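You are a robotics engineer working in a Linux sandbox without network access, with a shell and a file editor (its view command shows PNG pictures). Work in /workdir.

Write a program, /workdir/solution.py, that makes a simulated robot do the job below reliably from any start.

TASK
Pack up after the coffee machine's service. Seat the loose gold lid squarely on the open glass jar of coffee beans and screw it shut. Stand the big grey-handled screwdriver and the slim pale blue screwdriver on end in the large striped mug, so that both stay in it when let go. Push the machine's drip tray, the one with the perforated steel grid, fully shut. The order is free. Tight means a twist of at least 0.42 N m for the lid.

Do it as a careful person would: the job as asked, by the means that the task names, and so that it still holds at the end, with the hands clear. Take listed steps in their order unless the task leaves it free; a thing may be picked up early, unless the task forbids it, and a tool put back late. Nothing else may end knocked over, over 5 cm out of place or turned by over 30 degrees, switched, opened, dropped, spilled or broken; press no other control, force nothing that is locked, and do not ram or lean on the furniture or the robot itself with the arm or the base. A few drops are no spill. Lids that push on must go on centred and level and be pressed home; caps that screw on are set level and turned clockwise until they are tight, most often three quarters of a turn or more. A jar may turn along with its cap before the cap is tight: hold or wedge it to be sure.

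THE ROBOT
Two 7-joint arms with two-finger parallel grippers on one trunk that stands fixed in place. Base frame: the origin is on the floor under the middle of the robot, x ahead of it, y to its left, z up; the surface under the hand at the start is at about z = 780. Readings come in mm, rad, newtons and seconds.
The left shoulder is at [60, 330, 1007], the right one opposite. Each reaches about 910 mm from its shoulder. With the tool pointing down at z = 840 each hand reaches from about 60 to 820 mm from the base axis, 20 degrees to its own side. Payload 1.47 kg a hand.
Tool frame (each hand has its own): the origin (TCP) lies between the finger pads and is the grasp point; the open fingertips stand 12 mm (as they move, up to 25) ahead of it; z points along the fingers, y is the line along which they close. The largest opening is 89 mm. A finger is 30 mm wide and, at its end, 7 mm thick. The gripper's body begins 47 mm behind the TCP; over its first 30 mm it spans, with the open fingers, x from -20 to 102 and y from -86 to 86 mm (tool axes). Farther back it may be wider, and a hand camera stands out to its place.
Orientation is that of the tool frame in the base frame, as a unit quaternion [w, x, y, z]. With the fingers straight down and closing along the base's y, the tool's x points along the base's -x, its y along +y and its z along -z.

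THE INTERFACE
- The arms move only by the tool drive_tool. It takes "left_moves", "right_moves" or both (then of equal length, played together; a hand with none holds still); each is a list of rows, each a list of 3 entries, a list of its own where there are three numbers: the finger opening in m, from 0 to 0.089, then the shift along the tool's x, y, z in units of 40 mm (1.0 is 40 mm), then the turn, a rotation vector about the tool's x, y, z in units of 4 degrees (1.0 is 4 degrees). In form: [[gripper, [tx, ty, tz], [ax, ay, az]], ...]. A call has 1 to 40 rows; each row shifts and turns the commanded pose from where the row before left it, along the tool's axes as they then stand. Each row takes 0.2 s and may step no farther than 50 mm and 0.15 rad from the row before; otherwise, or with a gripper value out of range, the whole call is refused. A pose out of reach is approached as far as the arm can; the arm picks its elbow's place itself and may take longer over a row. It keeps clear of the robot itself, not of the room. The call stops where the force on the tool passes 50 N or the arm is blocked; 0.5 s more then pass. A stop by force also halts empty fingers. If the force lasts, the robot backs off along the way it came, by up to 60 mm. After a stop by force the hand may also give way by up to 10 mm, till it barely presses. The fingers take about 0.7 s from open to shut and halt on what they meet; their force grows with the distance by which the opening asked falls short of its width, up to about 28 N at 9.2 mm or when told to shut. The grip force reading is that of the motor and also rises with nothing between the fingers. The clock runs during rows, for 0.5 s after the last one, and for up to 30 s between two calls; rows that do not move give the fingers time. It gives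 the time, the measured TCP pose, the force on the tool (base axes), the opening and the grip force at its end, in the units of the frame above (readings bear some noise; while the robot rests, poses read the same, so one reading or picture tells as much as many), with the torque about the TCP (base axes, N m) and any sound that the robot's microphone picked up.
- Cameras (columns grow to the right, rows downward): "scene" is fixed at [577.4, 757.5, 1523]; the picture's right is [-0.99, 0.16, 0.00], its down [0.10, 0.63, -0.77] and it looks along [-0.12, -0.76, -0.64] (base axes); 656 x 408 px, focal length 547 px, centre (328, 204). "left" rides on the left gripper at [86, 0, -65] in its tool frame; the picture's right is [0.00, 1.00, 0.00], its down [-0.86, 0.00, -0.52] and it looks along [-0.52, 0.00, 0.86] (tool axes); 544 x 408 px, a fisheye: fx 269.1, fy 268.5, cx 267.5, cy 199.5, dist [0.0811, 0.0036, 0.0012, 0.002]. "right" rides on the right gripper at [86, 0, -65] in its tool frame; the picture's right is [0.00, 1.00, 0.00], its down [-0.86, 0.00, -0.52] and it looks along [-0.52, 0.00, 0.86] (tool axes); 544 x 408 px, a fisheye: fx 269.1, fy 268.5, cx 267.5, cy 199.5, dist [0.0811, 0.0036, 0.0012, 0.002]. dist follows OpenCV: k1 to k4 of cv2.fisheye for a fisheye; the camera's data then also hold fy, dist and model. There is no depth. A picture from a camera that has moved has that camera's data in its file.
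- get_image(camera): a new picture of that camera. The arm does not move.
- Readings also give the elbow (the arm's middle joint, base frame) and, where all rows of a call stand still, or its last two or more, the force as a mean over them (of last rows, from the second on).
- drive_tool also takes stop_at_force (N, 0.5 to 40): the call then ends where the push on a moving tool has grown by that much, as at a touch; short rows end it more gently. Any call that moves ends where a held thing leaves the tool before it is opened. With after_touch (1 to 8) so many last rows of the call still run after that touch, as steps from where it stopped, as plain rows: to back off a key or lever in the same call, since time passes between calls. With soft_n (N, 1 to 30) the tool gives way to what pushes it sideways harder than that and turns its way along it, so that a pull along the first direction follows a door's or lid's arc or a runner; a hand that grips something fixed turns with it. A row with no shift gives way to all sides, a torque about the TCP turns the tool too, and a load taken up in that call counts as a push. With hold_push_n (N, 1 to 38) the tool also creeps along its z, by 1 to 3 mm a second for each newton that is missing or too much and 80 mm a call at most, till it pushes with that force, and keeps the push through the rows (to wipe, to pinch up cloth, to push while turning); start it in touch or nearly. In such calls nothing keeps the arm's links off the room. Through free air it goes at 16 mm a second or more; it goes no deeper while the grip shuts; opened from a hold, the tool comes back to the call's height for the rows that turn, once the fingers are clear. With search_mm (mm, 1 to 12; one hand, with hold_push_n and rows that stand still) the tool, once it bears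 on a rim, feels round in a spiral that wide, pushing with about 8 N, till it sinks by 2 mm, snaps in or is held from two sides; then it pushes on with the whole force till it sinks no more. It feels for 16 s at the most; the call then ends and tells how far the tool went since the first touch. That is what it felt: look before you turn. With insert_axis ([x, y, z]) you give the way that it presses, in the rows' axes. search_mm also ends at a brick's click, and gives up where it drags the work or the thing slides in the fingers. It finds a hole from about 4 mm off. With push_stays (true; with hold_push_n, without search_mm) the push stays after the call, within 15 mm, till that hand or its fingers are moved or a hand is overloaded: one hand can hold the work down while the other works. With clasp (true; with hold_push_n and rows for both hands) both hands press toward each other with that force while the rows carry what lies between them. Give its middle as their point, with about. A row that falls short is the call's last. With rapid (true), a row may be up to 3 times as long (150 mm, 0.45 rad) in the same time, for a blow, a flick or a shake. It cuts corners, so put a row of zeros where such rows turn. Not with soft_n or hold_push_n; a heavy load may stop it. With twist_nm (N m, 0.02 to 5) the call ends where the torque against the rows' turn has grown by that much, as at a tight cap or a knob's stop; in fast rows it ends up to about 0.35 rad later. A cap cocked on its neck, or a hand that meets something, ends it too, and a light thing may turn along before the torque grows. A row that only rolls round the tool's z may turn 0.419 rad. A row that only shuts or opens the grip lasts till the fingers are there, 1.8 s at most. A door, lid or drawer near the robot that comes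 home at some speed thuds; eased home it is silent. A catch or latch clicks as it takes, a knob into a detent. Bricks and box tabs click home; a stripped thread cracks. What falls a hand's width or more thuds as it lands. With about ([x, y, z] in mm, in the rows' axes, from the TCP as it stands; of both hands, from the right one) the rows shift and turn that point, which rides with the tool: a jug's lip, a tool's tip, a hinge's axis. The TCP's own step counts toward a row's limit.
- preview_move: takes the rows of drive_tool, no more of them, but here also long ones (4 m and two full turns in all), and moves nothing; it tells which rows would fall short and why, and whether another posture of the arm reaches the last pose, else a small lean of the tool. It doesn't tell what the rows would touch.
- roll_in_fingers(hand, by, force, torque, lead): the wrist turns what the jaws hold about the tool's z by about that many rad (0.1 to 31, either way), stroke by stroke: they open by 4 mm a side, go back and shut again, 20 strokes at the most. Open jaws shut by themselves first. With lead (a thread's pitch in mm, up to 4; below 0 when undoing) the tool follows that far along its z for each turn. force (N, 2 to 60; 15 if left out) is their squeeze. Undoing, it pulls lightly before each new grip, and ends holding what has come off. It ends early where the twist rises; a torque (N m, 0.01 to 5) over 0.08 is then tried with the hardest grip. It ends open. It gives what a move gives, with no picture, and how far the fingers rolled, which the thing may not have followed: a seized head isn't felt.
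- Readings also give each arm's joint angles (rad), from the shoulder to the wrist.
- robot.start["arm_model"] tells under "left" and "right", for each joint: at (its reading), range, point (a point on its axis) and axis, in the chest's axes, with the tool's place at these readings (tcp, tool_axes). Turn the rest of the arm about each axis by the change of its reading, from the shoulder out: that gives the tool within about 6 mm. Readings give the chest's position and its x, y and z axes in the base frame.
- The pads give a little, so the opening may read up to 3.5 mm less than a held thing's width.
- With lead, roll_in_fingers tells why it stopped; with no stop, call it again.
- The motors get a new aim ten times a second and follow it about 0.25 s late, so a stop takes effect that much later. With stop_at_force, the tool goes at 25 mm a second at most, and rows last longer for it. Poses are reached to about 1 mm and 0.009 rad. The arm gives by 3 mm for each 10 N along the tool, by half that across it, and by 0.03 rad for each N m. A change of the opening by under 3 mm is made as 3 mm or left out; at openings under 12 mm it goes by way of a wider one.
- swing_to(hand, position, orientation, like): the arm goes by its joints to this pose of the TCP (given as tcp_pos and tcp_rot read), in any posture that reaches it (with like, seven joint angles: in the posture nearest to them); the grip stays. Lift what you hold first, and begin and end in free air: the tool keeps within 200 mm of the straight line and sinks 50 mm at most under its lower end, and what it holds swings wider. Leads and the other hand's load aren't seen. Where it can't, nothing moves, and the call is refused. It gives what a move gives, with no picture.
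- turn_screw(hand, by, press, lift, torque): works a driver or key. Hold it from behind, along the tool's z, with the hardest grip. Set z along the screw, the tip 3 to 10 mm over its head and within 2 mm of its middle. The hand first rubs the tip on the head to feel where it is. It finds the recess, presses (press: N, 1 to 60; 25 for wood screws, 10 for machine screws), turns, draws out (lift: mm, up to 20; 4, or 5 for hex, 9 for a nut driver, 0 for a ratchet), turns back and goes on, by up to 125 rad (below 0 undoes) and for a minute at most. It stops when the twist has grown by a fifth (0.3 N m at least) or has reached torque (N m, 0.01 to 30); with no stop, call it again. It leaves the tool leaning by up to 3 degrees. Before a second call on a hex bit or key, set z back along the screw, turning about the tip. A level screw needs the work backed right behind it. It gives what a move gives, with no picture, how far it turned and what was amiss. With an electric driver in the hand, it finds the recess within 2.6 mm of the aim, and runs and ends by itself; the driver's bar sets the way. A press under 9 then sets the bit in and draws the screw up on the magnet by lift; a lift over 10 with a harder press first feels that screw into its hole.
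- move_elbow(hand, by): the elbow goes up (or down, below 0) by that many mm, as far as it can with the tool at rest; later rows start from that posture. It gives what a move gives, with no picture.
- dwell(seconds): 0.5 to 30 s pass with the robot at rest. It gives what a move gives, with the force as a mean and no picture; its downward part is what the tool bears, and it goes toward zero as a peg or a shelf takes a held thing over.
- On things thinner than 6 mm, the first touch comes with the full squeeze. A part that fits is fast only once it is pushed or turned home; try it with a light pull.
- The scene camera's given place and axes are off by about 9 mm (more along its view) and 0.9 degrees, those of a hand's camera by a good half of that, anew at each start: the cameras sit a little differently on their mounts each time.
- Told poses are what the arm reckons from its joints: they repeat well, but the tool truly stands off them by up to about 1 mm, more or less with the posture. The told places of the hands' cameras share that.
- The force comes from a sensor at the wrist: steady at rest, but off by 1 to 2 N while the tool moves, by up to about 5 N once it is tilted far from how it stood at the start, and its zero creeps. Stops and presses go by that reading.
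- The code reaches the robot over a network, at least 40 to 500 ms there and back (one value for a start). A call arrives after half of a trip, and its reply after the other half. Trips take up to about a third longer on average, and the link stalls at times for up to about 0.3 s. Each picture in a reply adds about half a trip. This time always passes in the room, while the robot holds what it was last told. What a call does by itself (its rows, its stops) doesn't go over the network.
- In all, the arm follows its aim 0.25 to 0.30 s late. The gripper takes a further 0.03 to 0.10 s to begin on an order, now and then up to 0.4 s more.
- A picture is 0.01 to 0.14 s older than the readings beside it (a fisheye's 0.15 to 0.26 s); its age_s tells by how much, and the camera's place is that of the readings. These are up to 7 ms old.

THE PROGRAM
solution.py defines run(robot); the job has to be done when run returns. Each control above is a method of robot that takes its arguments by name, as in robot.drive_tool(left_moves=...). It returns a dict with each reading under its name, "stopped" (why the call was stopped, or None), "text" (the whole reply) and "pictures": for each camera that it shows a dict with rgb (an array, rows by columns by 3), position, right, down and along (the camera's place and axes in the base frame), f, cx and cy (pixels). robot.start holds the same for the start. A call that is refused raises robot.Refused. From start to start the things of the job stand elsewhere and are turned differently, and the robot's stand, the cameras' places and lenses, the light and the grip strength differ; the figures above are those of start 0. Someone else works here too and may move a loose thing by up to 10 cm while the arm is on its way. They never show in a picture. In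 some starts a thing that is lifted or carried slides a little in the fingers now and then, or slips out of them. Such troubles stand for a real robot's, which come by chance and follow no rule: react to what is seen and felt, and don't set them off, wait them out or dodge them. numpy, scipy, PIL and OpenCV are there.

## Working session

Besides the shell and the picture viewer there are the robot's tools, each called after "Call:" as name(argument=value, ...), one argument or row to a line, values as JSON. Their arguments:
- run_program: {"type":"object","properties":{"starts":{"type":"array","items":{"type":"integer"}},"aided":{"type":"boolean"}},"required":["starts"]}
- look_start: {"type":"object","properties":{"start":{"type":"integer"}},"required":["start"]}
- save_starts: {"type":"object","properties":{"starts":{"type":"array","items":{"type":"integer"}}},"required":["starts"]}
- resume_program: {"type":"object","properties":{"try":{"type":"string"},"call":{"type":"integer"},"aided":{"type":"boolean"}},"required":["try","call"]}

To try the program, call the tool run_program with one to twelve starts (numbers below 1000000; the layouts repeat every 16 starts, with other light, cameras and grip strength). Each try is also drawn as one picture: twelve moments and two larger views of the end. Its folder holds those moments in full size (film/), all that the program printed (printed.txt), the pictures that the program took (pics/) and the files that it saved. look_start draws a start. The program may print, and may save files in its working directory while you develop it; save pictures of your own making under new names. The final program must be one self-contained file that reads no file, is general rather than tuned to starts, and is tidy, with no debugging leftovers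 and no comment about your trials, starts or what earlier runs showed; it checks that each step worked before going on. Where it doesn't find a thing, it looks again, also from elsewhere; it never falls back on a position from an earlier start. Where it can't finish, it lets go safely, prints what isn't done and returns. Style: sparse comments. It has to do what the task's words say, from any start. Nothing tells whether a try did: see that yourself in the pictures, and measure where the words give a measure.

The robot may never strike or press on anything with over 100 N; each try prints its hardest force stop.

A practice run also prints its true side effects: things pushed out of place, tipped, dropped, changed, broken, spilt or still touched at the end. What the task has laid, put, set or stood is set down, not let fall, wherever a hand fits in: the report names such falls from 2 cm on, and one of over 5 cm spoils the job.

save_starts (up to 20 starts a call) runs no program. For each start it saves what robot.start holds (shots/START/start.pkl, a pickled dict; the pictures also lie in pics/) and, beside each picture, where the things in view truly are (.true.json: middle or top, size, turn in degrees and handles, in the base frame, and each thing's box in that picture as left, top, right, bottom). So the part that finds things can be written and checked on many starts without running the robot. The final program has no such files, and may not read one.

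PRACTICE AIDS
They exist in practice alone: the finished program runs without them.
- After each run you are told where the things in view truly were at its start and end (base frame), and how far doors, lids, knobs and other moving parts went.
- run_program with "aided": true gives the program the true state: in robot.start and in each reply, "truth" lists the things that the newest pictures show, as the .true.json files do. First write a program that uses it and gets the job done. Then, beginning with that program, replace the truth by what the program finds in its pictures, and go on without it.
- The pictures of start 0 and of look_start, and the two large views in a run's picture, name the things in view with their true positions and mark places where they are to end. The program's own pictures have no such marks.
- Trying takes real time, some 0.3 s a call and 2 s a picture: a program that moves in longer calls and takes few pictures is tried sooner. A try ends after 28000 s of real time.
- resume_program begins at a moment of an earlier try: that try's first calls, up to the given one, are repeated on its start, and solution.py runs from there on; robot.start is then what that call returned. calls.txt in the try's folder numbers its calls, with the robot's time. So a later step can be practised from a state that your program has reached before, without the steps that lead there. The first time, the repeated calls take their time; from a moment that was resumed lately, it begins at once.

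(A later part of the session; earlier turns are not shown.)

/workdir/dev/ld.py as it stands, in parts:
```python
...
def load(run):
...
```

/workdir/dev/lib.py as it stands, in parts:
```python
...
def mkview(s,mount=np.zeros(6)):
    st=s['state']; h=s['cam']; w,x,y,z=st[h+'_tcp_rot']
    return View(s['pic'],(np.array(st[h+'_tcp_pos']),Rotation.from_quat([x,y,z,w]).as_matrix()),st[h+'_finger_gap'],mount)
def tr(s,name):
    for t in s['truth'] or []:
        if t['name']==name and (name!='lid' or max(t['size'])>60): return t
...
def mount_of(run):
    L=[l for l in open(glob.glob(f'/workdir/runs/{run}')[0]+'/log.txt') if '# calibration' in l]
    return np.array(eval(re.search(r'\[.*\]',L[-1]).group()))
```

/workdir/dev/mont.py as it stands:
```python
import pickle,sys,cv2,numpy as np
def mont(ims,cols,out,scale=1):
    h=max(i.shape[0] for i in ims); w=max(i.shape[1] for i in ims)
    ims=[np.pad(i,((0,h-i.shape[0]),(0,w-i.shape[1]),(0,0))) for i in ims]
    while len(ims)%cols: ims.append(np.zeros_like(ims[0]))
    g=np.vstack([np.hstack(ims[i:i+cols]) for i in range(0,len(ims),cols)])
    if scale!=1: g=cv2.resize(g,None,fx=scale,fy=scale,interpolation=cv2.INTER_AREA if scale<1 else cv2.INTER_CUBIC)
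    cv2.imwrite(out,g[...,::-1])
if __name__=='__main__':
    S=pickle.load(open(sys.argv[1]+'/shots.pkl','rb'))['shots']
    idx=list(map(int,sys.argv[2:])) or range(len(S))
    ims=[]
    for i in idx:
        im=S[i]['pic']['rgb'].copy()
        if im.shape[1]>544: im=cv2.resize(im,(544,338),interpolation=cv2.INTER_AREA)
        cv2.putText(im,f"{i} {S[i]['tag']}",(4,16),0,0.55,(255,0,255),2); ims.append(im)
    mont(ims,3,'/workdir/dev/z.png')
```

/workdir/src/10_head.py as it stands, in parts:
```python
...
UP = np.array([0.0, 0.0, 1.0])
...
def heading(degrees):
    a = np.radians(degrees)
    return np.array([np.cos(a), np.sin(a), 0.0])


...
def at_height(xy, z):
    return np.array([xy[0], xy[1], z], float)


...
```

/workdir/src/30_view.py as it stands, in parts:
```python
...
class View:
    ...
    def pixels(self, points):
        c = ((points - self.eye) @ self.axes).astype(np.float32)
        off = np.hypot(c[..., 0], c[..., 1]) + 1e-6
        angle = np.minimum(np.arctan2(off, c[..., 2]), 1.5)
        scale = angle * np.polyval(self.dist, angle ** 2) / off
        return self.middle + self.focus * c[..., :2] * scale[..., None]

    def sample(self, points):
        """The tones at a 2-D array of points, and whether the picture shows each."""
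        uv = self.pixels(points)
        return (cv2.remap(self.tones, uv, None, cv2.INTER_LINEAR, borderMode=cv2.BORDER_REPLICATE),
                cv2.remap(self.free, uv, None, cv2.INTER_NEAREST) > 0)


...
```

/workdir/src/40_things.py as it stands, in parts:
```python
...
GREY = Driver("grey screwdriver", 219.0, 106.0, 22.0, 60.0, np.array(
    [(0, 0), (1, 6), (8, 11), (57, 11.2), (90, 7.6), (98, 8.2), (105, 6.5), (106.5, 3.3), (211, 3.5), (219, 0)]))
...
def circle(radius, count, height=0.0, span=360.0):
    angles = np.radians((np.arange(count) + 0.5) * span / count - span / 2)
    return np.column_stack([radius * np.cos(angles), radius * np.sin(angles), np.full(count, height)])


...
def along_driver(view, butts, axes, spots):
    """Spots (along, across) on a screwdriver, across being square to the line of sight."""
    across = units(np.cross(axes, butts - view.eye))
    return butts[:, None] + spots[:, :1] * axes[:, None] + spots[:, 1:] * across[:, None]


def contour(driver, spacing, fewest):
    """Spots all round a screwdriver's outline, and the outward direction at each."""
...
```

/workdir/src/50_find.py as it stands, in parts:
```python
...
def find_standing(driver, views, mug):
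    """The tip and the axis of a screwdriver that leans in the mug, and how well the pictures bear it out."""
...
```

```bash
cd /workdir && cat src/50_find.py src/60_room.py
```

```text
# ---------------------------------------------------------------- finding them

def lattice(*axes):
    return np.stack(np.meshgrid(*axes), -1).reshape(-1, len(axes))


def scorer(views, signs):
    """Mean evidence over the views for each pose, less where little of the thing is shown."""
    def score(poses):
        found = [signs(view, poses) for view in views]
        values, shown = joined(*found)
        floor = 0.6 * found[0][1].shape[1] * np.sqrt(len(views))
        return (values * shown).sum(1) / np.maximum(shown.sum(1), floor)
    return lambda poses: np.concatenate([score(poses[k:k + 8000]) for k in range(0, len(poses), 8000)])


def climb(score, start, steps):
    """The best pose on ever finer lattices round the start, and its score."""
    moves = lattice(*(np.arange(-2, 3) * step if step else [0.0] for step in steps))
    for scale in (1.0, 0.6, 0.3, 0.12):
        poses = start + scale * moves
        scores = score(poses)
        start = poses[np.argmax(scores)]
    return start, float(scores.max())


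def search(score, centre, reach, step, headings=None, count=4):
    """The best distinct poses (x, y, z, and a heading if any) round the centre, with their scores."""
    span = np.arange(-(reach // step), reach // step + 1) * step
    axes, steps = [centre[0] + span, centre[1] + span, [centre[2]]], [step / 2, step / 2, 0]
    if headings is not None:
        axes.append(headings)
        steps.append((headings[1] - headings[0]) / 2)
    poses = lattice(*axes)
    scores, found = score(poses), []
    for _ in range(count):
        best = poses[np.argmax(scores)]
        found.append(climb(score, best, steps))
        scores[np.abs(poses - best).max(axis=1) < 2.5 * step] = -1.0
    return sorted(found, key=lambda fit: -fit[1])


def level(signs):
    """Evidence for a long thing that lies level, from poses (x, y, z, heading)."""
    def lying(view, poses):
        angles = np.radians(poses[:, 3])
        return signs(view, poses[:, :3], np.column_stack([np.cos(angles), np.sin(angles), 0 * angles]))
    return lying


def find_round(signs, outline, height, step, least, views, near, reach):
    centre, score = search(scorer(views, signs), at_height(near, BENCH + height), reach, step)[0]
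    fine, edge = climb(scorer(views, outline), centre, [1.5, 1.5, 0])
    dbg("round", signs.__name__, centre, score, fine, edge)
    return fine if score > least else None


def find_tray(views, near, reach):
    centre = at_height(near, BENCH + GRID_HEIGHT)
    pose, score = search(scorer(views, level(tray_signs)), centre, reach, 5, np.arange(-24, 25, 6))[0]
    dbg("tray", pose, score)
    return pose if score > 0.65 else None


def driver_likeness(driver, view, butt, axis):
    """From 0 to 1: the handle's flanks, its ends and the shaft must all stand out from the wood."""
    spots, normals = contour(driver, 5.0, 2)
    handle, end = spots[:, 0] < driver.neck + 1, np.abs(normals[:, 0]) > 0.6
    depth = np.where(handle, 1.6, np.abs(spots[:, 1]))[:, None]
    inside, outside, core = (along_driver(view, butt[None], axis[None], s)
                             for s in (spots - depth * normals, spots + 2.5 * normals, spots[handle] * [1, 0.5]))
    tones = np.median(view.sample(core)[0][0], axis=0)
    if tones[LIGHT] < 4.25 or tones[WARM] > (0.0 if driver is BLUE else 0.15):
        return 0.0
    cooler, shown = (part[0] for part in excess(view, lambda tones: -tones[..., WARM] / 0.3, inside, outside))
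    cooler = np.maximum(np.where(handle, np.tile(both_sides(cooler), 2), cooler), 0)
    means = [cooler[part & shown].sum() / max((part & shown).sum(), 0.6 * part.sum())
             for part in (handle & ~end, handle & end, ~handle)]
    return float(np.prod(np.power(means, [0.45, 0.3, 0.25])))


def find_driver(driver, views, near, reach):
    """The butt and the heading of a screwdriver that lies on the bench."""
    centre, found = at_height(near, BENCH + driver.width / 2), []
    for view in views:
        rough, fine = (scorer([view], level(partial(signs, driver))) for signs in (driver_signs, driver_outline))
        for pose, _ in search(rough, centre, reach, 8, np.arange(0, 360, 8), 16):
            pose = climb(lambda poses: fine(poses) + 0.3 * rough(poses), pose, [3, 3, 0, 2])[0]
            found.append((driver_likeness(driver, view, pose[:3], heading(pose[3])), pose))
        likeness, pose = max(found, key=lambda fit: fit[0])
        dbg(driver.name, pose, likeness, sorted([round(f[0], 2) for f in found if apart(f[1], pose) > 15])[-2:])
        if likeness > 0.45:
            return pose
    return None


FINDERS = {
    TRAY: find_tray,
    LID: partial(find_round, lid_signs, lid_outline, LID_HEIGHT, 6, 0.62),
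    JAR: partial(find_round, jar_signs, jar_outline, RING_HEIGHT, 3, 0.42),
    MUG: partial(find_round, mug_signs, mug_outline, MUG_HEIGHT, 6, 0.58),
    BLUE.name: partial(find_driver, BLUE),
    GREY.name: partial(find_driver, GREY),
}


def fit_lid(view, top, normal, steps):
    """The lid's top near a pose, with steps along and then about the tool's x and y (z: along only)."""
    R = view.hand[1]

    def place(moves):
        return top + moves[:, :3] @ R.T, units(normal + np.cross(np.radians(moves[:, 3:]) @ R[:, :2].T, normal))
    outline = scorer([view], lambda view, moves: lid_outline(view, *place(moves)))
    move, score = climb(lambda moves: outline(moves) - 0.02 * np.linalg.norm(moves, axis=1), np.zeros(5), steps)
    top, normal = (part[0] for part in place(move[None]))
    dbg("lid fit", move, score, top, normal)
    return top, normal, score


def find_standing(driver, views, mug):
    """The tip and the axis of a screwdriver that leans in the mug, and how well the pictures bear it out."""
    floor = at_height(mug, BENCH + MUG_FLOOR)

    def place(poses):
        tips = floor + np.pad(poses[:, :2], ((0, 0), (0, 1)))
        axes = units(tips - mug - np.pad(poses[:, 2:], ((0, 0), (0, 1))))
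        return tips - driver.length * axes, axes

    tips = np.vstack([circle(radius, count) for radius, count in ((0, 1), (10, 8), (20, 16), (30, 24))])
    tops = np.vstack([circle(radius, 60) for radius in (22, 27, 32)])
    poses = np.array([(*tip[:2], *top[:2]) for tip in tips for top in tops])
    score = scorer(views, lambda view, poses: handle_signs(driver, view, *place(poses)))
    pose, value = max((climb(score, pose, [3, 3, 1.5, 1.5]) for pose in poses[np.argsort(-score(poses))[:8]]),
                      key=lambda fit: fit[1])
    butt, axis = (part[0] for part in place(pose[None]))
    dbg("standing", driver.name, pose, value, butt + axis * driver.length / 2)
    return butt, axis, value


# ---------------------------------------------------------------- keeping clear

# Boxes round the machine's body, spout and tray, from the foot of the shut tray's front.
MACHINE = np.array([[(45, -126, -50), (450, 126, 330)], [(20, -45, 105), (60, 45, 290)], [(0, -110, -50), (60, 110, 36)]])
WALL = -380.0
MARGIN = 20.0


def outside(beyond):
    """The least signed distance to a solid, from how far each point lies beyond its faces."""
    return float((np.linalg.norm(np.maximum(beyond, 0), axis=1) + np.minimum(beyond.max(axis=1), 0)).min())


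def rod_points(driver, butt, axis, start, end):
    """Points all round a stretch of a screwdriver."""
    places = np.linspace(start, end, 6)
    radius = np.interp(places, *driver.profile.T).max() + 1
    side = unit(np.cross(axis, [0.1, 1.0, 0.2]))
    ring = circle(radius, 6) @ [side, np.cross(axis, side), axis]
    return (butt + places[:, None, None] * axis + ring).reshape(-1, 3)


class Room:
    """Where the things were last seen."""

    def __init__(self):
        self.seen = {}
        self.stood = {}
        self.machine = None

    def by_machine(self, points):
        front, way = self.machine
        return (points - front) @ np.column_stack([way, np.cross(UP, way), UP])

    def gaps(self, points):
        """How near the points come to each thing that stands in the way."""
        def upright(name, radius, height):
            off = np.hypot(*(points - self.seen[name][:3])[:, :2].T)
            return outside(np.column_stack([off - radius, points[:, 2] - BENCH - height]))
        gaps = {}
        if self.machine:
            local = self.by_machine(points)
            gaps["machine"] = min(outside(np.maximum(low - local, local - high)) for low, high in MACHINE)
        if JAR in self.seen:
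            gaps[JAR] = upright(JAR, JAR_RADIUS, LID_SEATED)
        if MUG in self.seen:
            gaps[MUG] = upright(MUG, MUG_RADIUS, MUG_HEIGHT)
            # the handle may point any way, so its reach counts for less
            gaps["handle"] = 17 + 0.15 * upright(MUG, 75.0, 80.0)
        for name, (butt, axis, driver) in self.stood.items():
            along = np.clip((points - butt) @ axis, 0, driver.length)
            gaps[name] = np.linalg.norm(points - butt - along[:, None] * axis, axis=1).min() - driver.width / 2
        return gaps

    def risk(self, arm, trail, gap, load=(), meant=()):
        """How closely the arm and its load shave past things other than those meant; 0 is clear."""
        hand = np.vstack([box_points(box, 16.0) for box in hand_boxes(gap)])
        least = {"wrist": 100 * (arm.chain.high[6] - abs(trail[-1][6]))}
        for q in trail:
            p, R, joints, _ = arm.chain.forward(q)
            found = list(self.gaps(hand @ R.T + p).items())
            found += [(name, d - 50) for name, d in self.gaps(np.linspace(joints[3], joints[5], 8)).items()
                      if name != "handle"]
            for part in load:
                found += [(name, d) for name, d in self.gaps(part @ R.T + p).items() if name not in meant]
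            found.append(("bench", joints[3:, 2].min() - BENCH - 55))
            if self.machine:
                found.append(("wall", self.by_machine(joints[3])[1] - WALL - 125))
            for name, d in found:
                least[name] = min(d, least.get(name, d))
        self.last = least
        return sum(max(0.0, MARGIN - d) ** 2 for name, d in least.items() if load or name not in meant)
```

```bash
cd /workdir && cat src/70_job.py src/90_debug.py
```

```text
# ---------------------------------------------------------------- the job

CAMERA, SIGHT = np.array([86.0, 0.0, -65.0]), unit([-0.4, 0.0, 0.92])
PARK = {"left": np.array([400.0, 260.0, BENCH + 290]), "right": np.array([340.0, -130.0, BENCH + 280])}
# x, y, azimuth and tilt of the left hand's looks over the bench
SURVEY = [(400, 260, 180, -5), (420, 220, 270, -5), (520, 240, 360, 25), (640, 200, 360, 30), (450, 330, 80, 5)]
# postures of the right arm: hand down, and hand level with the wrist above it, clear of the bench
HANGING = np.array([0.4, -0.5, 0.1, 2.2, 0.05, 1.4, -2.6])
LEVEL = np.array([1.2, 0.3, -0.45, 2.2, 2.35, 0.95, -2.55])
TIGHT = 0.62

# parts: clouds of points on the thing; point, axis: the lid's top or the butt; all in the tool frame
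Held = namedtuple("Held", "name width parts point axis origin")


def aimed(target, distance, azimuth, tilt):
    """The pose from which the hand's camera has the target in clear view."""
    R = tool_axes(azimuth, tilt)
    return target - R @ (CAMERA + distance * SIGHT), R


def aligned(first, second, onto_first, onto_second):
    """The turn that takes one direction onto another, and a second one as near as it can."""
    def frame(a, b):
        b = unit(b - a * (a @ b))
        return np.column_stack([a, b, np.cross(a, b)])
    return frame(onto_first, onto_second) @ frame(first, second).T


class Job:
    def __init__(self, robot):
        self.robot = robot
        self.left, self.right = Arm(robot, "left"), Arm(robot, "right")
        self.room = Room()
        self.mount = None
        self.held = None
        self.lid_on = False

    # ---- moving and looking

    def safest(self, arm, routes, gap=None, meant=(), whole=False, posture=None):
        """The number of the earliest route that is in reach and about as clear as any."""
        load = self.held.parts if self.held and arm is self.left else ()
        gap = arm.read("finger_gap") if gap is None else gap
        best, least = None, 700.0
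        for k, route in enumerate(routes):
            if 6 * k >= least:
                break
            legs = arm.rehearse(route, posture)
            if legs:
                trail = sum(legs[1:], legs[0] if whole else legs[0][-1:])
                risk = self.room.risk(arm, trail, gap, load, meant) + 6 * k
                if risk < least:
                    best, least, why = k, risk, self.room.last
        if best is None:
            raise Trouble(f"the {arm.name} hand has no clear way to {np.round(routes[0][-1][0])}")
        if least > 0: dbg("safest", best, least, {k: round(v) for k, v in why.items() if v < 20})
        return best

    def travel(self, arm, *goals):
        """Go through free air to the best of these poses."""
        p, R = goals[self.safest(arm, [[goal] for goal in goals])]
        routes = [[(p, R)]]
        for top in (max(arm.p[2], p[2]), BENCH + 290):
            routes.append([(at_height(arm.p, top), arm.R), (at_height(p, top), R), (p, R)])
        for turned in (R, arm.R, tool_axes(0 if arm is self.left else 150)):
            routes.append([(arm.p + 40 * UP, arm.R), (PARK[arm.name], turned), (p, R)])
        for pose in routes[self.safest(arm, routes, whole=True)]:
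            arm.move(*pose)
            self.check_hold()

    def check_hold(self):
        if self.held and abs(self.left.read("finger_gap") - self.held.width) > 6:
            raise Trouble(f"the {self.held.name} slipped out of the fingers")

    def look(self, arm, hiding=True):
        picture = self.robot.get_image(camera=arm.name)["pictures"][arm.name]
        calibrated = arm is self.left and self.mount is not None
        view = View(picture, arm.pose(), arm.read("finger_gap"), self.mount if calibrated else np.zeros(6))
        if hiding and self.held and arm is self.left:
            for part in self.held.parts:
                view.hide(part @ view.hand[1].T + view.hand[0])
        return view

    def survey(self, *names):
        """Look over the bench from several sides, and again from other places for what is missing."""
        for name in names:
            self.room.seen.pop(name, None)
        for shift in ([0, 0, 250], [40, 60, 320], [-40, -50, 290]):
            views = []
            for x, y, azimuth, tilt in SURVEY:
                p = np.add([x, y, BENCH], shift)
                self.travel(self.left, *[(p + rise * UP, tool_axes(azimuth + aside, tilt))
                                         for rise in (0, 60) for aside in (0, 25, -25)])
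                views.append(self.look(self.left))
            if self.mount is None:
                mount, agreeing = calibrate(views, np.array([500.0, 250.0, BENCH]))
                if agreeing < 150:
                    continue
                self.mount = mount
            for name in names:
                if name not in self.room.seen:
                    pose = FINDERS[name](views[3:] + views[:3], (540, 210), 340)
                    if pose is not None:
                        self.room.seen[name] = pose
            if all(name in self.room.seen for name in names):
                return

    def sight(self, name, viewpoints):
        """Look at a thing from close by until it is where it was last seen; its pose."""
        for _ in range(4):
            if name not in self.room.seen:
                self.survey(name)
                if name not in self.room.seen:
                    raise Trouble(f"the {name} is nowhere to be seen")
            expected = self.room.seen[name]
            self.travel(self.left, *viewpoints(expected))
            pose = FINDERS[name]([self.look(self.left)], expected, 130)
            if pose is None:
                del self.room.seen[name]
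                continue
            self.room.seen[name] = pose
            if apart(pose, expected) < 15:
                return pose
        raise Trouble(f"the {name} could not be made out")

    def confirm(self, name):
        """A last look before the hand commits itself; the thing's pose."""
        expected = self.room.seen[name]
        pose = FINDERS[name]([self.look(self.left)], expected, 16)
        if pose is None or apart(pose, expected) > 14:
            raise Trouble(f"the {name} is no longer where it was")
        return pose

    def rise(self):
        left = self.left
        if left.p[2] < BENCH + 200 or self.held:
            left.move(at_height(left.p, max(left.p[2], BENCH + 200)), stride=20)

    def put_back(self):
        left, (p, R) = self.left, self.held.origin
        self.travel(left, (p + 170 * UP, R))
        left.move(p + 30 * UP, stride=25)
        left.feel(p - 4 * UP, 4)
        left.grip(min(OPEN, self.held.width + 22))
        self.held = None
        self.rise()

    def back_off(self):
        """After a mishap: bring the left hand up into free air, keeping only what it really holds."""
        left = self.left
        left.drive([STILL])
        if self.held and abs(left.read("finger_gap") - self.held.width) > 6:
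            self.held = None
        if not self.held and left.gap == 0:
            left.grip(min(OPEN, left.read("finger_gap") + 22))
        self.rise()

    # ---- the drip tray

    def spot_tray(self):
        for p in ([340, -190, BENCH + 280], [310, -100, BENCH + 310], [330, -260, BENCH + 310]):
            self.right.move(p, tool_axes(180))
            tray = find_tray([self.look(self.right)], (430, -180), 200)
            if tray is not None:
                return tray
        raise Trouble("the drip tray is nowhere to be seen")

    def shut_tray(self):
        right = self.right
        right.move(at_height(right.p, max(right.p[2], BENCH + 180)))
        tray = self.spot_tray()
        way, azimuth, front = heading(tray[3]), tray[3] + 180, at_height(tray, BENCH + 40)
        self.room.machine = at_height(front + 115 * way, BENCH), way
        right.move(at_height(front - 50 * way, BENCH + 180), tool_axes(azimuth))
        right.grip(0)
        right.move(front - 45 * way, tool_axes(azimuth, -10))
        stops = []
        for force in (14, 26):
            if not (right.feel(right.p + 70 * way, force, tool_axes(azimuth, -25), stride=5)
                    or right.feel(right.p + 120 * way, force, stride=5)):
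                raise Trouble("the fingers missed the drip tray")
            stops.append(right.pose()[0])
            latched = "click" in right.reply["text"]
            right.move(right.p - 25 * way)
            if latched:
                break
        right.move(right.p - 20 * way)
        right.gap = OPEN
        right.move(at_height(stops[-1] - 110 * way, BENCH + 230), tool_axes(azimuth))
        shut = at_height(stops[-1] + 25 * way, BENCH)
        tray = find_tray([self.look(right)], shut - 50 * way, 90)
        if tray is None or apart(tray, shut) > 25 or not (latched or apart(*stops) < 2):
            raise Trouble("the drip tray is not home")
        self.room.machine = shut, way
        self.travel(right, (PARK["right"], tool_axes(180)))

    # ---- the jar

    def take_lid(self):
        left = self.left

        def above(lid):
            away = bearing(lid - self.room.seen.get(JAR, lid))
            routes = [[(at_height(lid, BENCH + z), tool_axes(away + aside)) for z in (200, 20)]
                      for aside in (0, 30, -30, 60, -60, 90, -90, 135, -135, 180)]
            return routes[self.safest(left, routes, OPEN)][:1]
        left.gap = OPEN
        lid = self.sight(LID, above)
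        R = tool_axes(bearing(left.R[:, 0]))
        left.move(at_height(lid, BENCH + 70), R)
        lid = self.confirm(LID)
        left.settle(at_height(lid, BENCH + 36), R)
        if left.feel(at_height(lid, BENCH + 20.5), 5):
            raise Trouble("a finger met something beside the lid")
        width = left.grip(0)
        if abs(width - 2 * LID_RADIUS) > 4:
            raise Trouble("the fingers did not get the lid")
        p, R = left.pose()
        top = fit_lid(self.look(left), at_height(p, BENCH + LID_HEIGHT), UP, [2, 1, 0, 0, 0])[0]
        shape = np.vstack([circle(LID_RADIUS + 2, 24, z) for z in (2.0, -LID_HEIGHT - 4)])
        self.held = Held(LID, width, [(top + shape - p) @ R], (top - p) @ R, UP @ R, (p, R))
        left.move(p + 25 * UP, stride=10)
        self.rise()
        self.check_hold()

    def holding_route(self, jar):
        """The right hand's way to a level grip round the jar."""
        routes = []
        for aside in (20, 10, 30, 0, 40, -10, -20):
            azimuth = bearing(jar - self.right.chain.points[0]) + aside
            R = tool_axes(azimuth, 80)
            grip = at_height(jar, BENCH + 58) - 6 * R[:, 2]
            before = grip - 110 * R[:, 2]
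            routes.append([(grip - 165 * R[:, 2] + 110 * UP, R), (before, R), (grip, R)])
        return routes[self.safest(self.right, routes, OPEN, (JAR,), True, LEVEL)]

    def stroke_range(self, jar):
        """The azimuths between which the left hand can twist without meeting the right hand's camera."""
        middle = bearing(self.holding_route(jar)[-1][1][:, 2])
        ranges = [(middle + start, middle + max(start - 70, -45)) for start in range(45, -30, -10)]
        for start, end in ranges:
            legs = self.left.rehearse([(at_height(jar, BENCH + 135), tool_axes(a)) for a in (start, end)])
            rolls = [leg[-1][6] for leg in legs or ()]
            if rolls and -2.7 < rolls[1] < rolls[0] < 2.55:
                return start, end
        raise Trouble("the left hand cannot twist above the jar")

    def seat_lid(self):
        left = self.left

        def beside(jar):
            R = tool_axes(self.stroke_range(jar)[0])
            return [(at_height(jar - 50 * R[:, 0], BENCH + 175), R)]
        jar = self.sight(JAR, beside)
        p, R = left.pose()
        top, normal, _ = fit_lid(self.look(left, hiding=False), p + R @ self.held.point, R @ self.held.axis,
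                                 [1.5, 0, 1.5, 0, 2])
        point, axis = (top - p) @ R, normal @ R
        self.held = self.held._replace(point=point, axis=axis)
        R = aligned(axis, np.array([1.0, 0, 0]), UP, R[:, 0]) if abs(axis[0]) > 0.05 else tool_axes(bearing(R[:, 0]))
        p = at_height(jar, BENCH + LID_SEATED) - R @ point
        left.move(p + 30 * UP, R)
        left.settle(p + 16 * UP, R)
        if not left.feel(p - 9 * UP, 4, stride=2):
            raise Trouble("the jar is not under the lid")
        dbg("seat", left.pose()[0] - p); self.look(left)
        if left.pose()[0][2] > p[2] + 3:
            left.drive([STILL] * 3, hold_push_n=4, search_mm=4)
            left.p, left.R = left.pose()
            dbg("searched", left.pose()[0] - p); self.look(left)
        self.check_hold()
        if left.pose()[0][2] > p[2] + 3:
            raise Trouble("the lid did not go down over the jar's neck")
        self.room.seen[JAR] = at_height(left.pose()[0] + left.pose()[1] @ point, jar[2])
        left.grip(82)
        self.held, self.lid_on = None, True

    def lid_on_jar(self):
        """The middle of the lid's top, if it sits level on the jar."""
        expected = at_height(self.room.seen[JAR], BENCH + LID_SEATED)
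        view = self.look(self.left)
        top = fit_lid(view, expected, UP, [2.5, 2.5, 0, 0, 0])[0]
        fit_lid(view, top, UP, [1, 1, 1.5, 2, 2])
        return top

    def twist(self, start, end):
        """Screw the lid down stroke by stroke until it resists with the full torque."""
        left, turned, snug = self.left, 0.0, False
        top = self.lid_on_jar()
        while turned < 600:
            grip = top + (5.5 - LID_PITCH * min(turned, 300) / 360) * UP
            left.settle(grip, tool_axes(start))
            rest = left.read("ft_torque")[2]
            if abs(left.grip(0) - 2 * LID_RADIUS) > 4:
                raise Trouble("the fingers did not get the lid")
            if not snug:
                rows = [([0, 0, LID_PITCH / 72], [0, 0, np.radians(5)])] * int((start - end) / 5)
                snug = not left.drive(rows + [STILL], twist_nm=0.2)
            while snug and wrap(bearing(left.R[:, 0]) - end) > 0 and left.read("ft_torque")[2] - rest < TIGHT:
                left.drive([(np.zeros(3), [0, 0, np.radians(2.5)]), STILL, STILL])
            turned += wrap(start - bearing(left.pose()[1][:, 0]))
            tight = left.read("ft_torque")[2] - rest >= TIGHT
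            dbg("turned", turned, left.read("ft_torque")[2] - rest)
            left.grip(82)
            if tight:
                return turned
        raise Trouble("the lid turns without getting tight")

    def screw_lid(self):
        left, right, jar = self.left, self.right, self.room.seen[JAR]
        start, end = self.stroke_range(jar)
        left.gap = OPEN
        left.move(at_height(jar, BENCH + LID_SEATED + 8), tool_axes(start))
        route = self.holding_route(self.lid_on_jar())
        standby, before, (p, R) = route
        right.swing(*standby, LEVEL)
        try:
            right.move(*before)
            right.settle(p - 50 * R[:, 2], R)
            if right.feel(p, 5) or abs(right.grip(0) - 2 * JAR_RADIUS) > 6:
                raise Trouble("the right hand did not get round the jar")
            turned = self.twist(start, end)
        finally:
            left.grip(OPEN)
            right.grip(OPEN)
            right.move(*before, stride=15)
            right.move(*standby)
            right.swing(PARK["right"], tool_axes(180), HANGING)
            self.rise()
        if turned < 150:
            raise Trouble("the lid jammed before it was down")

    def close_jar(self):
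        if not self.lid_on:
            if not self.held:
                self.take_lid()
            self.seat_lid()
        self.screw_lid()

    # ---- the screwdrivers

    def take_driver(self, driver):
        left, opening = self.left, driver.width + 22

        def above(pose):
            middle = pose[:3] + heading(pose[3]) * driver.length / 2
            return [aimed(middle, 270, pose[3] + aside, tilt) for aside in (0, 60, -60, 180) for tilt in (30, 10)]

        def grasp(pose, tilt):
            R = tool_axes(pose[3], tilt)
            spot = at_height(pose[:3] + heading(pose[3]) * (driver.grip - 4), BENCH + 1.5)
            return spot - R @ [-15 * np.sin(np.radians(tilt * 3)), 0, tip_reach(driver.width)], R
        left.gap = opening
        pose = self.sight(driver.name, above)
        tilts = (30, 25, 20, 15, 10, 5, 0)
        routes = [[(p + 120 * UP, R), (p, R)] for p, R in (grasp(pose, tilt) for tilt in tilts)]
        tilt = tilts[self.safest(left, routes, opening)]
        p, R = grasp(pose, tilt)
        self.travel(left, (p + 120 * UP, R))
        left.move(p + 70 * UP)
        seen = self.confirm(driver.name)
        way = heading(seen[3])
        pose = np.r_[seen[:3] + way * (way @ (pose - seen)[:3]), seen[3]]
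        p, R = grasp(pose, tilt)
        left.settle(p + 25 * UP, R)
        if left.feel(p, 4, stride=3) and left.p[2] > p[2] + 4:
            raise Trouble(f"a finger met something beside the {driver.name}")
        width = left.grip(0)
        if abs(width - driver.width) > 4.5:
            raise Trouble(f"the fingers did not get the {driver.name}")
        p, R = left.pose()
        butt, axis = (pose[:3] - p) @ R * [1, 0, 1], unit(way @ R * [1, 0, 1])
        parts = [rod_points(driver, butt, axis, *span) for span in ((-5, driver.neck), (driver.neck + 3, driver.length))]
        self.held = Held(driver.name, width, parts, butt, axis, (p, R))
        self.look(left)
        left.move(p + 25 * UP, stride=10)
        self.rise()
        self.check_hold()
        self.look(left)

    def insertions(self, driver, mug):
        """Routes that lower the held screwdriver into the mug, leaning as it will come to rest."""
        held = self.held
        tip = held.point + driver.length * held.axis
        lean, back = (10, 15) if driver is BLUE else (32, 27)
        others = [bearing(-axis) for _, axis, _ in self.room.stood.values()]
        routes = []
        for body in (130, 110, 150, 90, 170, 70, 190, 50, 210, 230):
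            leanings = [(others[0] + side * swing, side * 10) for swing in (60, 100) for side in (1, -1)] if others else [
                (body + (170 if driver is BLUE else -110), 0)]
            for azimuth, aside in leanings:
                def pose(height, back, lean):
                    down = -np.sin(np.radians(lean)) * heading(azimuth) - np.cos(np.radians(lean)) * UP
                    R = aligned(held.axis, np.array([0, 0, -1.0]), down, heading(body))
                    spot = mug + aside * heading(azimuth + 90) - back * heading(azimuth)
                    return at_height(spot, BENCH + height) - R @ tip, R
                routes.append([pose(135, 0, 15), pose(80, 0, 15), pose(18, back, lean), pose(MUG_FLOOR, back, lean)])
        return routes

    def stand_driver(self, driver):
        left = self.left
        if not self.held:
            self.take_driver(driver)

        def beside(mug):
            return [aimed(mug + aside * heading(azimuth + 90), distance, azimuth, -15)
                    for distance in (300, 340) for azimuth in (130, 100, 160, 70) for aside in (-85, 85)]
        mug = self.sight(MUG, beside)
        routes = self.insertions(driver, mug)
        meant = (MUG, "handle", *self.room.stood)
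        hover, mouth, low, floor = routes[self.safest(left, routes, driver.width + 20, meant)]
        self.travel(left, hover)
        self.look(left)
        if left.feel(mouth[0], 3, mouth[1]) or left.feel(low[0], 4, low[1]):
            raise Trouble(f"the {driver.name} met something on its way into the mug")
        if not left.feel(floor[0] - 14 * UP, 3, stride=2):
            raise Trouble(f"the {driver.name} did not meet the mug's floor")
        dbg("floor", left.pose()[0] - floor[0]); self.look(left)
        self.check_hold()
        left.grip(driver.width + 20)
        self.held = None
        del self.room.seen[driver.name]
        left.move(left.p - 50 * left.R[:, 2], stride=12)
        left.move(left.p + 70 * UP)
        self.inspect_mug([*(d for _, _, d in self.room.stood.values()), driver])

    def inspect_mug(self, drivers):
        """Note how the screwdrivers stand in the mug."""
        left, views = self.left, []
        left.gap = OPEN
        for azimuth in (130, 60):
            self.travel(left, *[aimed(self.room.seen[MUG] + 30 * UP, distance, azimuth + aside, tilt)
                                for distance in (260, 300) for aside in (0, 30) for tilt in (5, -10)])
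            views.append(self.look(left))
        mug = FINDERS[MUG](views, self.room.seen[MUG], 60)
        if mug is not None:
            self.room.seen[MUG] = mug
        for driver in drivers:
            butt, axis, score = find_standing(driver, views, self.room.seen[MUG])
            self.room.stood[driver.name] = butt, axis, driver

    # ---- the whole

    def persist(self, step, *arguments):
        """Try a step until it works; True if it did."""
        for _ in range(5):
            try:
                step(*arguments)
                return True
            except (Trouble, self.robot.Refused) as trouble:
                print(f"trying again: {trouble}")
                dbg("TROUBLE", str(trouble))
                self.back_off()
        if self.held:
            self.put_back()
        return False


def run(robot):
    job = Job(robot)
    undone = []
    if not job.persist(job.shut_tray):
        undone.append("the drip tray is not shut")
    job.persist(job.survey, LID, JAR, MUG, BLUE.name, GREY.name)
    if not job.persist(job.close_jar):
        undone.append("the jar is not screwed shut")
    for driver in (BLUE, GREY):
        if not job.persist(job.stand_driver, driver):
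            undone.append(f"the {driver.name} is not in the mug")
    print("not done: " + "; ".join(undone) if undone else "all done")


# ---- development only
import pickle, time, traceback
class Recorder:
    def __init__(s, robot):
        s.r = robot; s.start = robot.start; s.Refused = robot.Refused; s.shots = []; s.T = {}; s.last = robot.start; s.tag = ''
        s.seen = {}; s.log = open('log.txt', 'w'); s.note(robot.start); s.n = 0
    def note(s, r):
        for t in r.get('truth') or []:
            if t['name'] == 'lid' and max(t['size']) < 60: t['name'] = 'cap'
            s.T[t['name']] = t
    def watch(s, r):
        w, x, y, z = s.last['left_tcp_rot']; R = Rotation.from_quat([x, y, z, w]).as_matrix(); p = np.array(s.last['left_tcp_pos'])
        for t in r.get('truth') or []:
            n = t['name']; c = np.array(t['centre'])
            if n not in ('lid', 'blue screwdriver', 'grey screwdriver', 'bean jar', 'striped mug'): continue
            if n not in s.seen: print('   @ first', n, c.tolist(), t['yaw'], file=s.log)
            if s.last['left_grip_force'] > 15 and np.linalg.norm(c - p) < 90 and n in ('lid', 'blue screwdriver', 'grey screwdriver'):
                print('   @ held', n, np.round(R.T @ (c - p), 1).tolist(), 'at', c.tolist(), t['yaw'], t['tilt'], file=s.log)
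            elif n in s.seen and np.linalg.norm(c - s.seen[n]) > 2.5:
                print('   @ moved', n, s.seen[n].tolist(), '->', c.tolist(), t['yaw'], t['tilt'], file=s.log)
            s.seen[n] = c
    def __getattr__(s, name):
        def call(**kw):
            r = getattr(s.r, name)(**kw); s.note(r); s.n += 1
            st = [f.name for f in traceback.extract_stack()[:-1] if f.filename == traceback.extract_stack()[-1].filename and f.name not in ('run', '_run', 'persist', 'move', 'look', 'try_move', 'drive', '<genexpr>', '<listcomp>')]
            where = '/'.join(st[-3:])
            if name == 'get_image':
                cam = kw['camera']
                s.shots.append(dict(tag=where, n=s.n, cam=cam, pic=r['pictures'][cam], truth=r.get('truth'), state={k: v for k, v in s.last.items() if k not in ('pictures', 'truth', 'text')}))
                print(s.n, 'pic', len(s.shots) - 1, cam, where, file=s.log)
                s.watch(r)
            elif 'time_s' in r:
                s.last = r
                for h in ('left', 'right'):
                    if h + '_moves' in kw or kw.get('hand') == h:
                        extra = [l[:110] for l in r['text'].split('\n') if not l.startswith(('time_s', 'left_', 'right_', 'chest', 'left joints', 'right joints'))]
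                        print(s.n, r['time_s'], where, h[0], r[h + '_tcp_pos'], 'F', r[h + '_ft_force'], 'T', r[h + '_ft_torque'], 'gap', r[h + '_finger_gap'], r[h + '_grip_force'], 'e', round(r[h + '_elbow'][1]), 'j7', r[h + '_joint angles'][6], *extra, file=s.log)
            s.log.flush()
            return r
        return call
def dbg(*a):
    print('   #', *[np.round(x, 2).tolist() if isinstance(x, (np.ndarray, float, np.floating)) else x for x in a], file=REC.log)
_run = run
def run(robot):
    global REC
    REC = Recorder(robot); t = time.process_time()
    try:
        _run(REC)
    finally:
        print('cpu', round(time.process_time() - t, 1))
        for sh in REC.shots: sh['pic'] = dict(sh['pic'], rgb=None)
        pickle.dump(dict(shots=REC.shots), open('shots.pkl', 'wb'))
```

```bash
cd /workdir && cat dev/lib.py dev/t2.py dev/lg.sh dev/ld.py; ls; ls tries 2>/dev/null | tail -8
```

```text
import sys,glob,time; sys.path.insert(0,'/workdir/dev')
from ld import *
for f in sorted(glob.glob('/workdir/src/[1-7]*.py')): exec(compile(open(f).read(),f,'exec'))
np.set_printoptions(precision=2,suppress=True,linewidth=160)
def mkview(s,mount=np.zeros(6)):
    st=s['state']; h=s['cam']; w,x,y,z=st[h+'_tcp_rot']
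    return View(s['pic'],(np.array(st[h+'_tcp_pos']),Rotation.from_quat([x,y,z,w]).as_matrix()),st[h+'_finger_gap'],mount)
def tr(s,name):
    for t in s['truth'] or []:
        if t['name']==name and (name!='lid' or max(t['size'])>60): return t
def u8(a): return np.clip(a,0,255).astype(np.uint8)
def dbg(*a): pass
import re
def mount_of(run):
    L=[l for l in open(glob.glob(f'/workdir/runs/{run}')[0]+'/log.txt') if '# calibration' in l]
    return np.array(eval(re.search(r'\[.*\]',L[-1]).group()))
from lib import *
import lib
for run in ('013_start0','014_start17','014_start22','014_start26'):
    S=load(run); m=mount_of(run); I=[s for s in S if s['tag'].endswith('inspect_mug')]
    t=tr(I[0],'striped mug'); mug=at_height(np.array(t['centre'])-16.5*heading(t['yaw']),871)
    for name,ss in (('empty',[s for s in S if 'survey' in s['tag']][2:4]),('blue',I[:2]),('both',I[2:4])):
        V=[mkview(s,m) for s in ss]; out=[]
        for d in (BLUE,GREY):
            b,a,sc=find_standing(d,V,mug); t=tr(ss[-1],d.name); out+=[round(sc,2),(b+a*d.length/2-t['centre']).round() if t and t['centre'][2]>820 else '-']
        print(run,name,*out)
    for d in (BLUE,GREY):
      out=[]
      for s in S:
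        if 'take_driver' in s['tag'] and s['state']['left_grip_force']<10 and s['tag'].endswith(('sight','confirm')):
            t=tr(s,d.name)
            if not t or t['centre'][2]>800 or (d is GREY)==(tr(s,BLUE.name) is not None and tr(s,BLUE.name)['centre'][2]<800): continue
            u=-heading(t['yaw']); c=np.r_[at_height(t['centre'],780+d.width/2)-u*d.length/2,bearing(u)]
            v=mkview(s,m); sc=scorer([v],level(partial(driver_signs,d))); so=scorer([v],level(partial(driver_outline,d)))
            p=climb(lambda q:so(q)+0.3*sc(q),c,[3,3,0,2])[0]; k=driver_likeness(d,v,p[:3],heading(p[3])); out+=[s['tag'][-5:],round(k,2)]
      print('   ',d.name[:4],*out[:12])
#!/bin/bash
# lg.sh RUN : the debug lines only
grep -h "#\|@\|stopped\|heard\|reach" /workdir/runs/$1/log.txt | grep -v "@ first" | sed 's/T \[[^]]*\] //; s/the commanded pose.*//; s/stopped in row/stop/; s/(left hand): //; s/(right hand): //; s/the force on the tool changed by as much as was asked;//' | cut -c1-${2:-170}
import pickle,glob,cv2,numpy as np,sys
sys.path.insert(0,'/workdir/dev')
from mont import mont
def load(run):
    d=glob.glob(f'/workdir/runs/{run}')[0]
    S=pickle.load(open(d+'/shots.pkl','rb'))['shots']
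    F=[f for f in sorted(glob.glob(d+'/pics/*.png'),key=lambda f:int(f.split('/')[-1].split('_')[0])) if '/000_' not in f]
    for s,f in zip(S,F[len(F)-len(S):]):
        assert s['cam'] in f.split('/')[-1]
        s['file']=f
        if s['pic']['rgb'] is None: s['pic']['rgb']=cv2.imread(f)[...,::-1].copy()
    return S
def label(im,t):
    im=np.ascontiguousarray(im); cv2.putText(im,str(t),(4,16),0,0.5,(255,0,255),2); return im
if __name__=='__main__':
    S=load(sys.argv[1]); idx=list(map(int,sys.argv[2:]))
    if not idx:
        for i,s in enumerate(S): print(i,s['n'],s['cam'],s['tag'])
    else:
        ims=[]
        for i in idx:
            im=S[i]['pic']['rgb'].copy()
            if im.shape[1]>544: im=cv2.resize(im,(544,338),interpolation=cv2.INTER_AREA)
            ims.append(label(im,f"{i} {S[i]['tag']}"))
        mont(ims,3,'/workdir/dev/z.png')
build.sh
dev
pics
runs
shots
solution.py
src
start0
```

```bash
cd /workdir && cat > dev/t3.py <<'EOF'
from lib import *
ims=[]
for run in ('013_start0','014_start17','014_start22','014_start26'):
    S=load(run); m=mount_of(run); I=[s for s in S if s['tag'].endswith('inspect_mug')]
    t=tr(I[0],'striped mug'); mug=at_height(np.array(t['centre'])-16.5*heading(t['yaw']),871)
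    V=[mkview(s,m) for s in I[2:4]]
    b,a,sc=find_standing(GREY,V,mug); t=tr(I[3],GREY.name)
    print(run,sc,b+a*GREY.length/2,t['centre'],t['yaw'],t['tilt'])
    for s,v in zip(I[2:4],V):
        im=s['pic']['rgb'].copy()
        sp,_=contour(GREY,5,2)
        uv=v.pixels(along_driver(v,b[None],a[None],sp))[0]
        c=v.pixels((mug+40*UP)[None])[0].astype(int)
        im2=cv2.resize(im,None,fx=1.5,fy=1.5)
        for u in uv: cv2.circle(im2,tuple((u*1.5).astype(int)),1,(255,0,0),-1)
        c=(c*1.5).astype(int)
        im2=np.pad(im2,((200,200),(200,200),(0,0)))[c[1]:c[1]+400,c[0]:c[0]+400]
        ims.append(im2)
        pts=along_driver(v,b[None],a[None],np.array([[x,0] for x in (15,30,45,60,75)],float))
        print('   ',v.sample(pts)[0][0].round(2).tolist())
mont(ims,4,'/workdir/dev/z.png')
EOF
cd dev && python3 t3.py
```

```text
013_start0 0.6473834698016827 [638.47   1.91 875.56] [633.0, 4.0, 872.0] -4.0 65
    [[5.070000171661377, 0.03999999910593033, -0.03999999910593033], [5.090000152587891, 0.029999999329447746, -0.05000000074505806], [5.119999885559082, 0.019999999552965164, -0.03999999910593033], [5.190000057220459, 0.009999999776482582, -0.03999999910593033], [4.880000114440918, 0.03999999910593033, -0.05000000074505806]]
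    [[4.929999828338623, 0.05000000074505806, -0.05999999865889549], [4.880000114440918, 0.05999999865889549, -0.07999999821186066], [4.840000152587891, 0.03999999910593033, -0.05999999865889549], [4.809999942779541, 0.05000000074505806, -0.05000000074505806], [4.739999771118164, 0.05000000074505806, -0.05999999865889549]]
014_start17 0.4705523344186636 [629.21  19.98 883.89] [664.0, 27.0, 872.0] 62.0 52
    [[3.869999885559082, 0.009999999776482582, -0.009999999776482582], [4.230000019073486, 0.009999999776482582, -0.05999999865889549], [4.730000019073486, 0.019999999552965164, -0.07999999821186066], [4.710000038146973, 0.019999999552965164, -0.15000000596046448], [4.599999904632568, 0.0, -0.23000000417232513]]
    [[4.869999885559082, 0.029999999329447746, -0.10999999940395355], [4.75, 0.029999999329447746, -0.10000000149011612], [4.550000190734863, 0.03999999910593033, -0.10000000149011612], [4.320000171661377, 0.03999999910593033, -0.10000000149011612], [4.210000038146973, 0.029999999329447746, -0.10000000149011612]]
014_start22 0.6464187915508564 [583.3   66.76 877.8 ] [580.0, 65.0, 873.0] 12.0 54
    [[4.920000076293945, 0.03999999910593033, -0.05999999865889549], [4.570000171661377, 0.03999999910593033, -0.029999999329447746], [4.400000095367432, 0.05999999865889549, -0.019999999552965164], [4.300000190734863, 0.05000000074505806, -0.029999999329447746], [4.010000228881836, 0.05000000074505806, 0.029999999329447746]]
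    [[4.889999866485596, 0.05000000074505806, -0.05999999865889549], [4.809999942779541, 0.03999999910593033, -0.029999999329447746], [4.710000038146973, 0.03999999910593033, -0.029999999329447746], [4.78000020980835, 0.03999999910593033, -0.029999999329447746], [4.769999980926514, 0.05000000074505806, -0.019999999552965164]]
014_start26 0.6647542073176458 [637.03   7.19 875.06] [632.0, 8.0, 873.0] 0.0 53
    [[4.96999979019165, 0.05000000074505806, -0.05999999865889549], [4.840000152587891, 0.05000000074505806, -0.07999999821186066], [4.929999828338623, 0.03999999910593033, -0.03999999910593033], [4.820000171661377, 0.05000000074505806, -0.05999999865889549], [4.690000057220459, 0.05999999865889549, -0.029999999329447746]]
    [[5.059999942779541, 0.05000000074505806, -0.05999999865889549], [4.920000076293945, 0.05999999865889549, -0.05000000074505806], [4.760000228881836, 0.05999999865889549, -0.05000000074505806], [4.869999885559082, 0.05000000074505806, -0.05000000074505806], [4.829999923706055, 0.07000000029802322, -0.03999999910593033]]
```

View /workdir/dev/z.png

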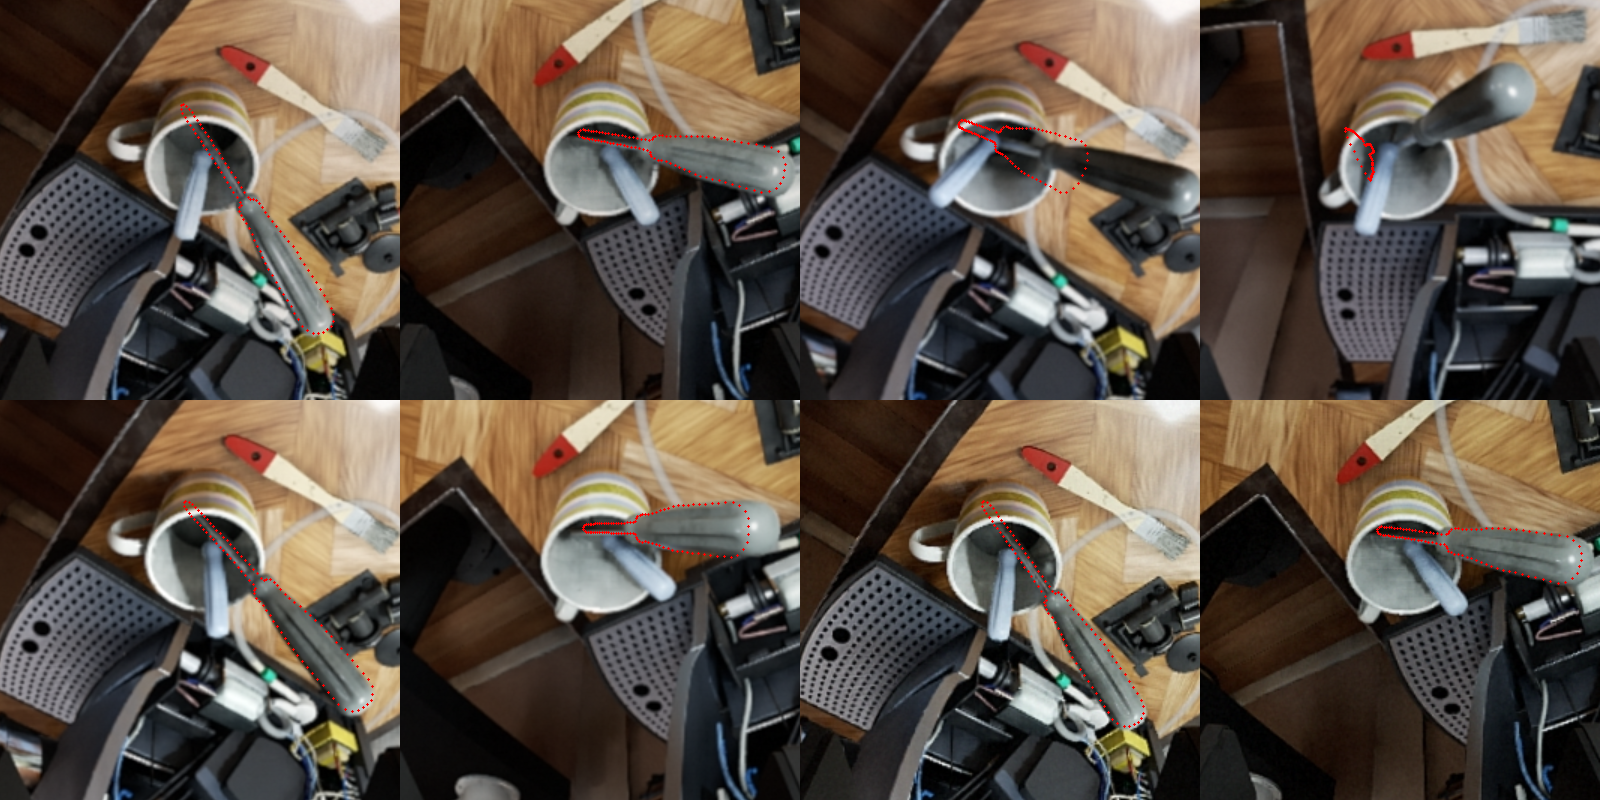

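```bash
cd /workdir && python3 dev/ld.py 014_start22 | tr '\n' ';'
```

```text
0 3 right shut_tray/spot_tray;1 12 right shut_tray;2 15 left survey;3 17 left survey;4 19 left survey;5 21 left survey;6 23 left survey;7 25 left survey;8 27 left survey;9 29 left survey;10 31 left survey;11 33 left survey;12 35 left close_jar/take_lid/sight;13 37 left close_jar/take_lid/confirm;14 41 left close_jar/take_lid;15 47 left close_jar/seat_lid/sight;16 48 left close_jar/seat_lid;17 52 left close_jar/seat_lid;18 54 left close_jar/seat_lid;19 60 left close_jar/screw_lid/lid_on_jar;20 68 left screw_lid/twist/lid_on_jar;21 102 left stand_driver/take_driver/sight;22 105 left stand_driver/take_driver/confirm;23 109 left stand_driver/take_driver;24 112 left stand_driver/take_driver;25 114 left stand_driver/sight;26 116 left stand_driver;27 120 left stand_driver;28 125 left stand_driver/inspect_mug;29 127 left stand_driver/inspect_mug;30 129 left stand_driver/take_driver/sight;31 132 left stand_driver/take_driver/confirm;32 136 left stand_driver/take_driver/sight;33 139 left stand_driver/take_driver/confirm;34 143 left stand_driver/take_driver;35 146 left stand_driver/take_driver;36 148 left stand_driver/sight;37 150 left stand_driver;38 154 left stand_driver;39 159 left stand_driver/inspect_mug;40 161 left stand_driver/inspect_mug;
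```

```bash
cd /workdir && python3 dev/ld.py 014_start22 23 25 26 34 36 37
```

```text
(no output)
```

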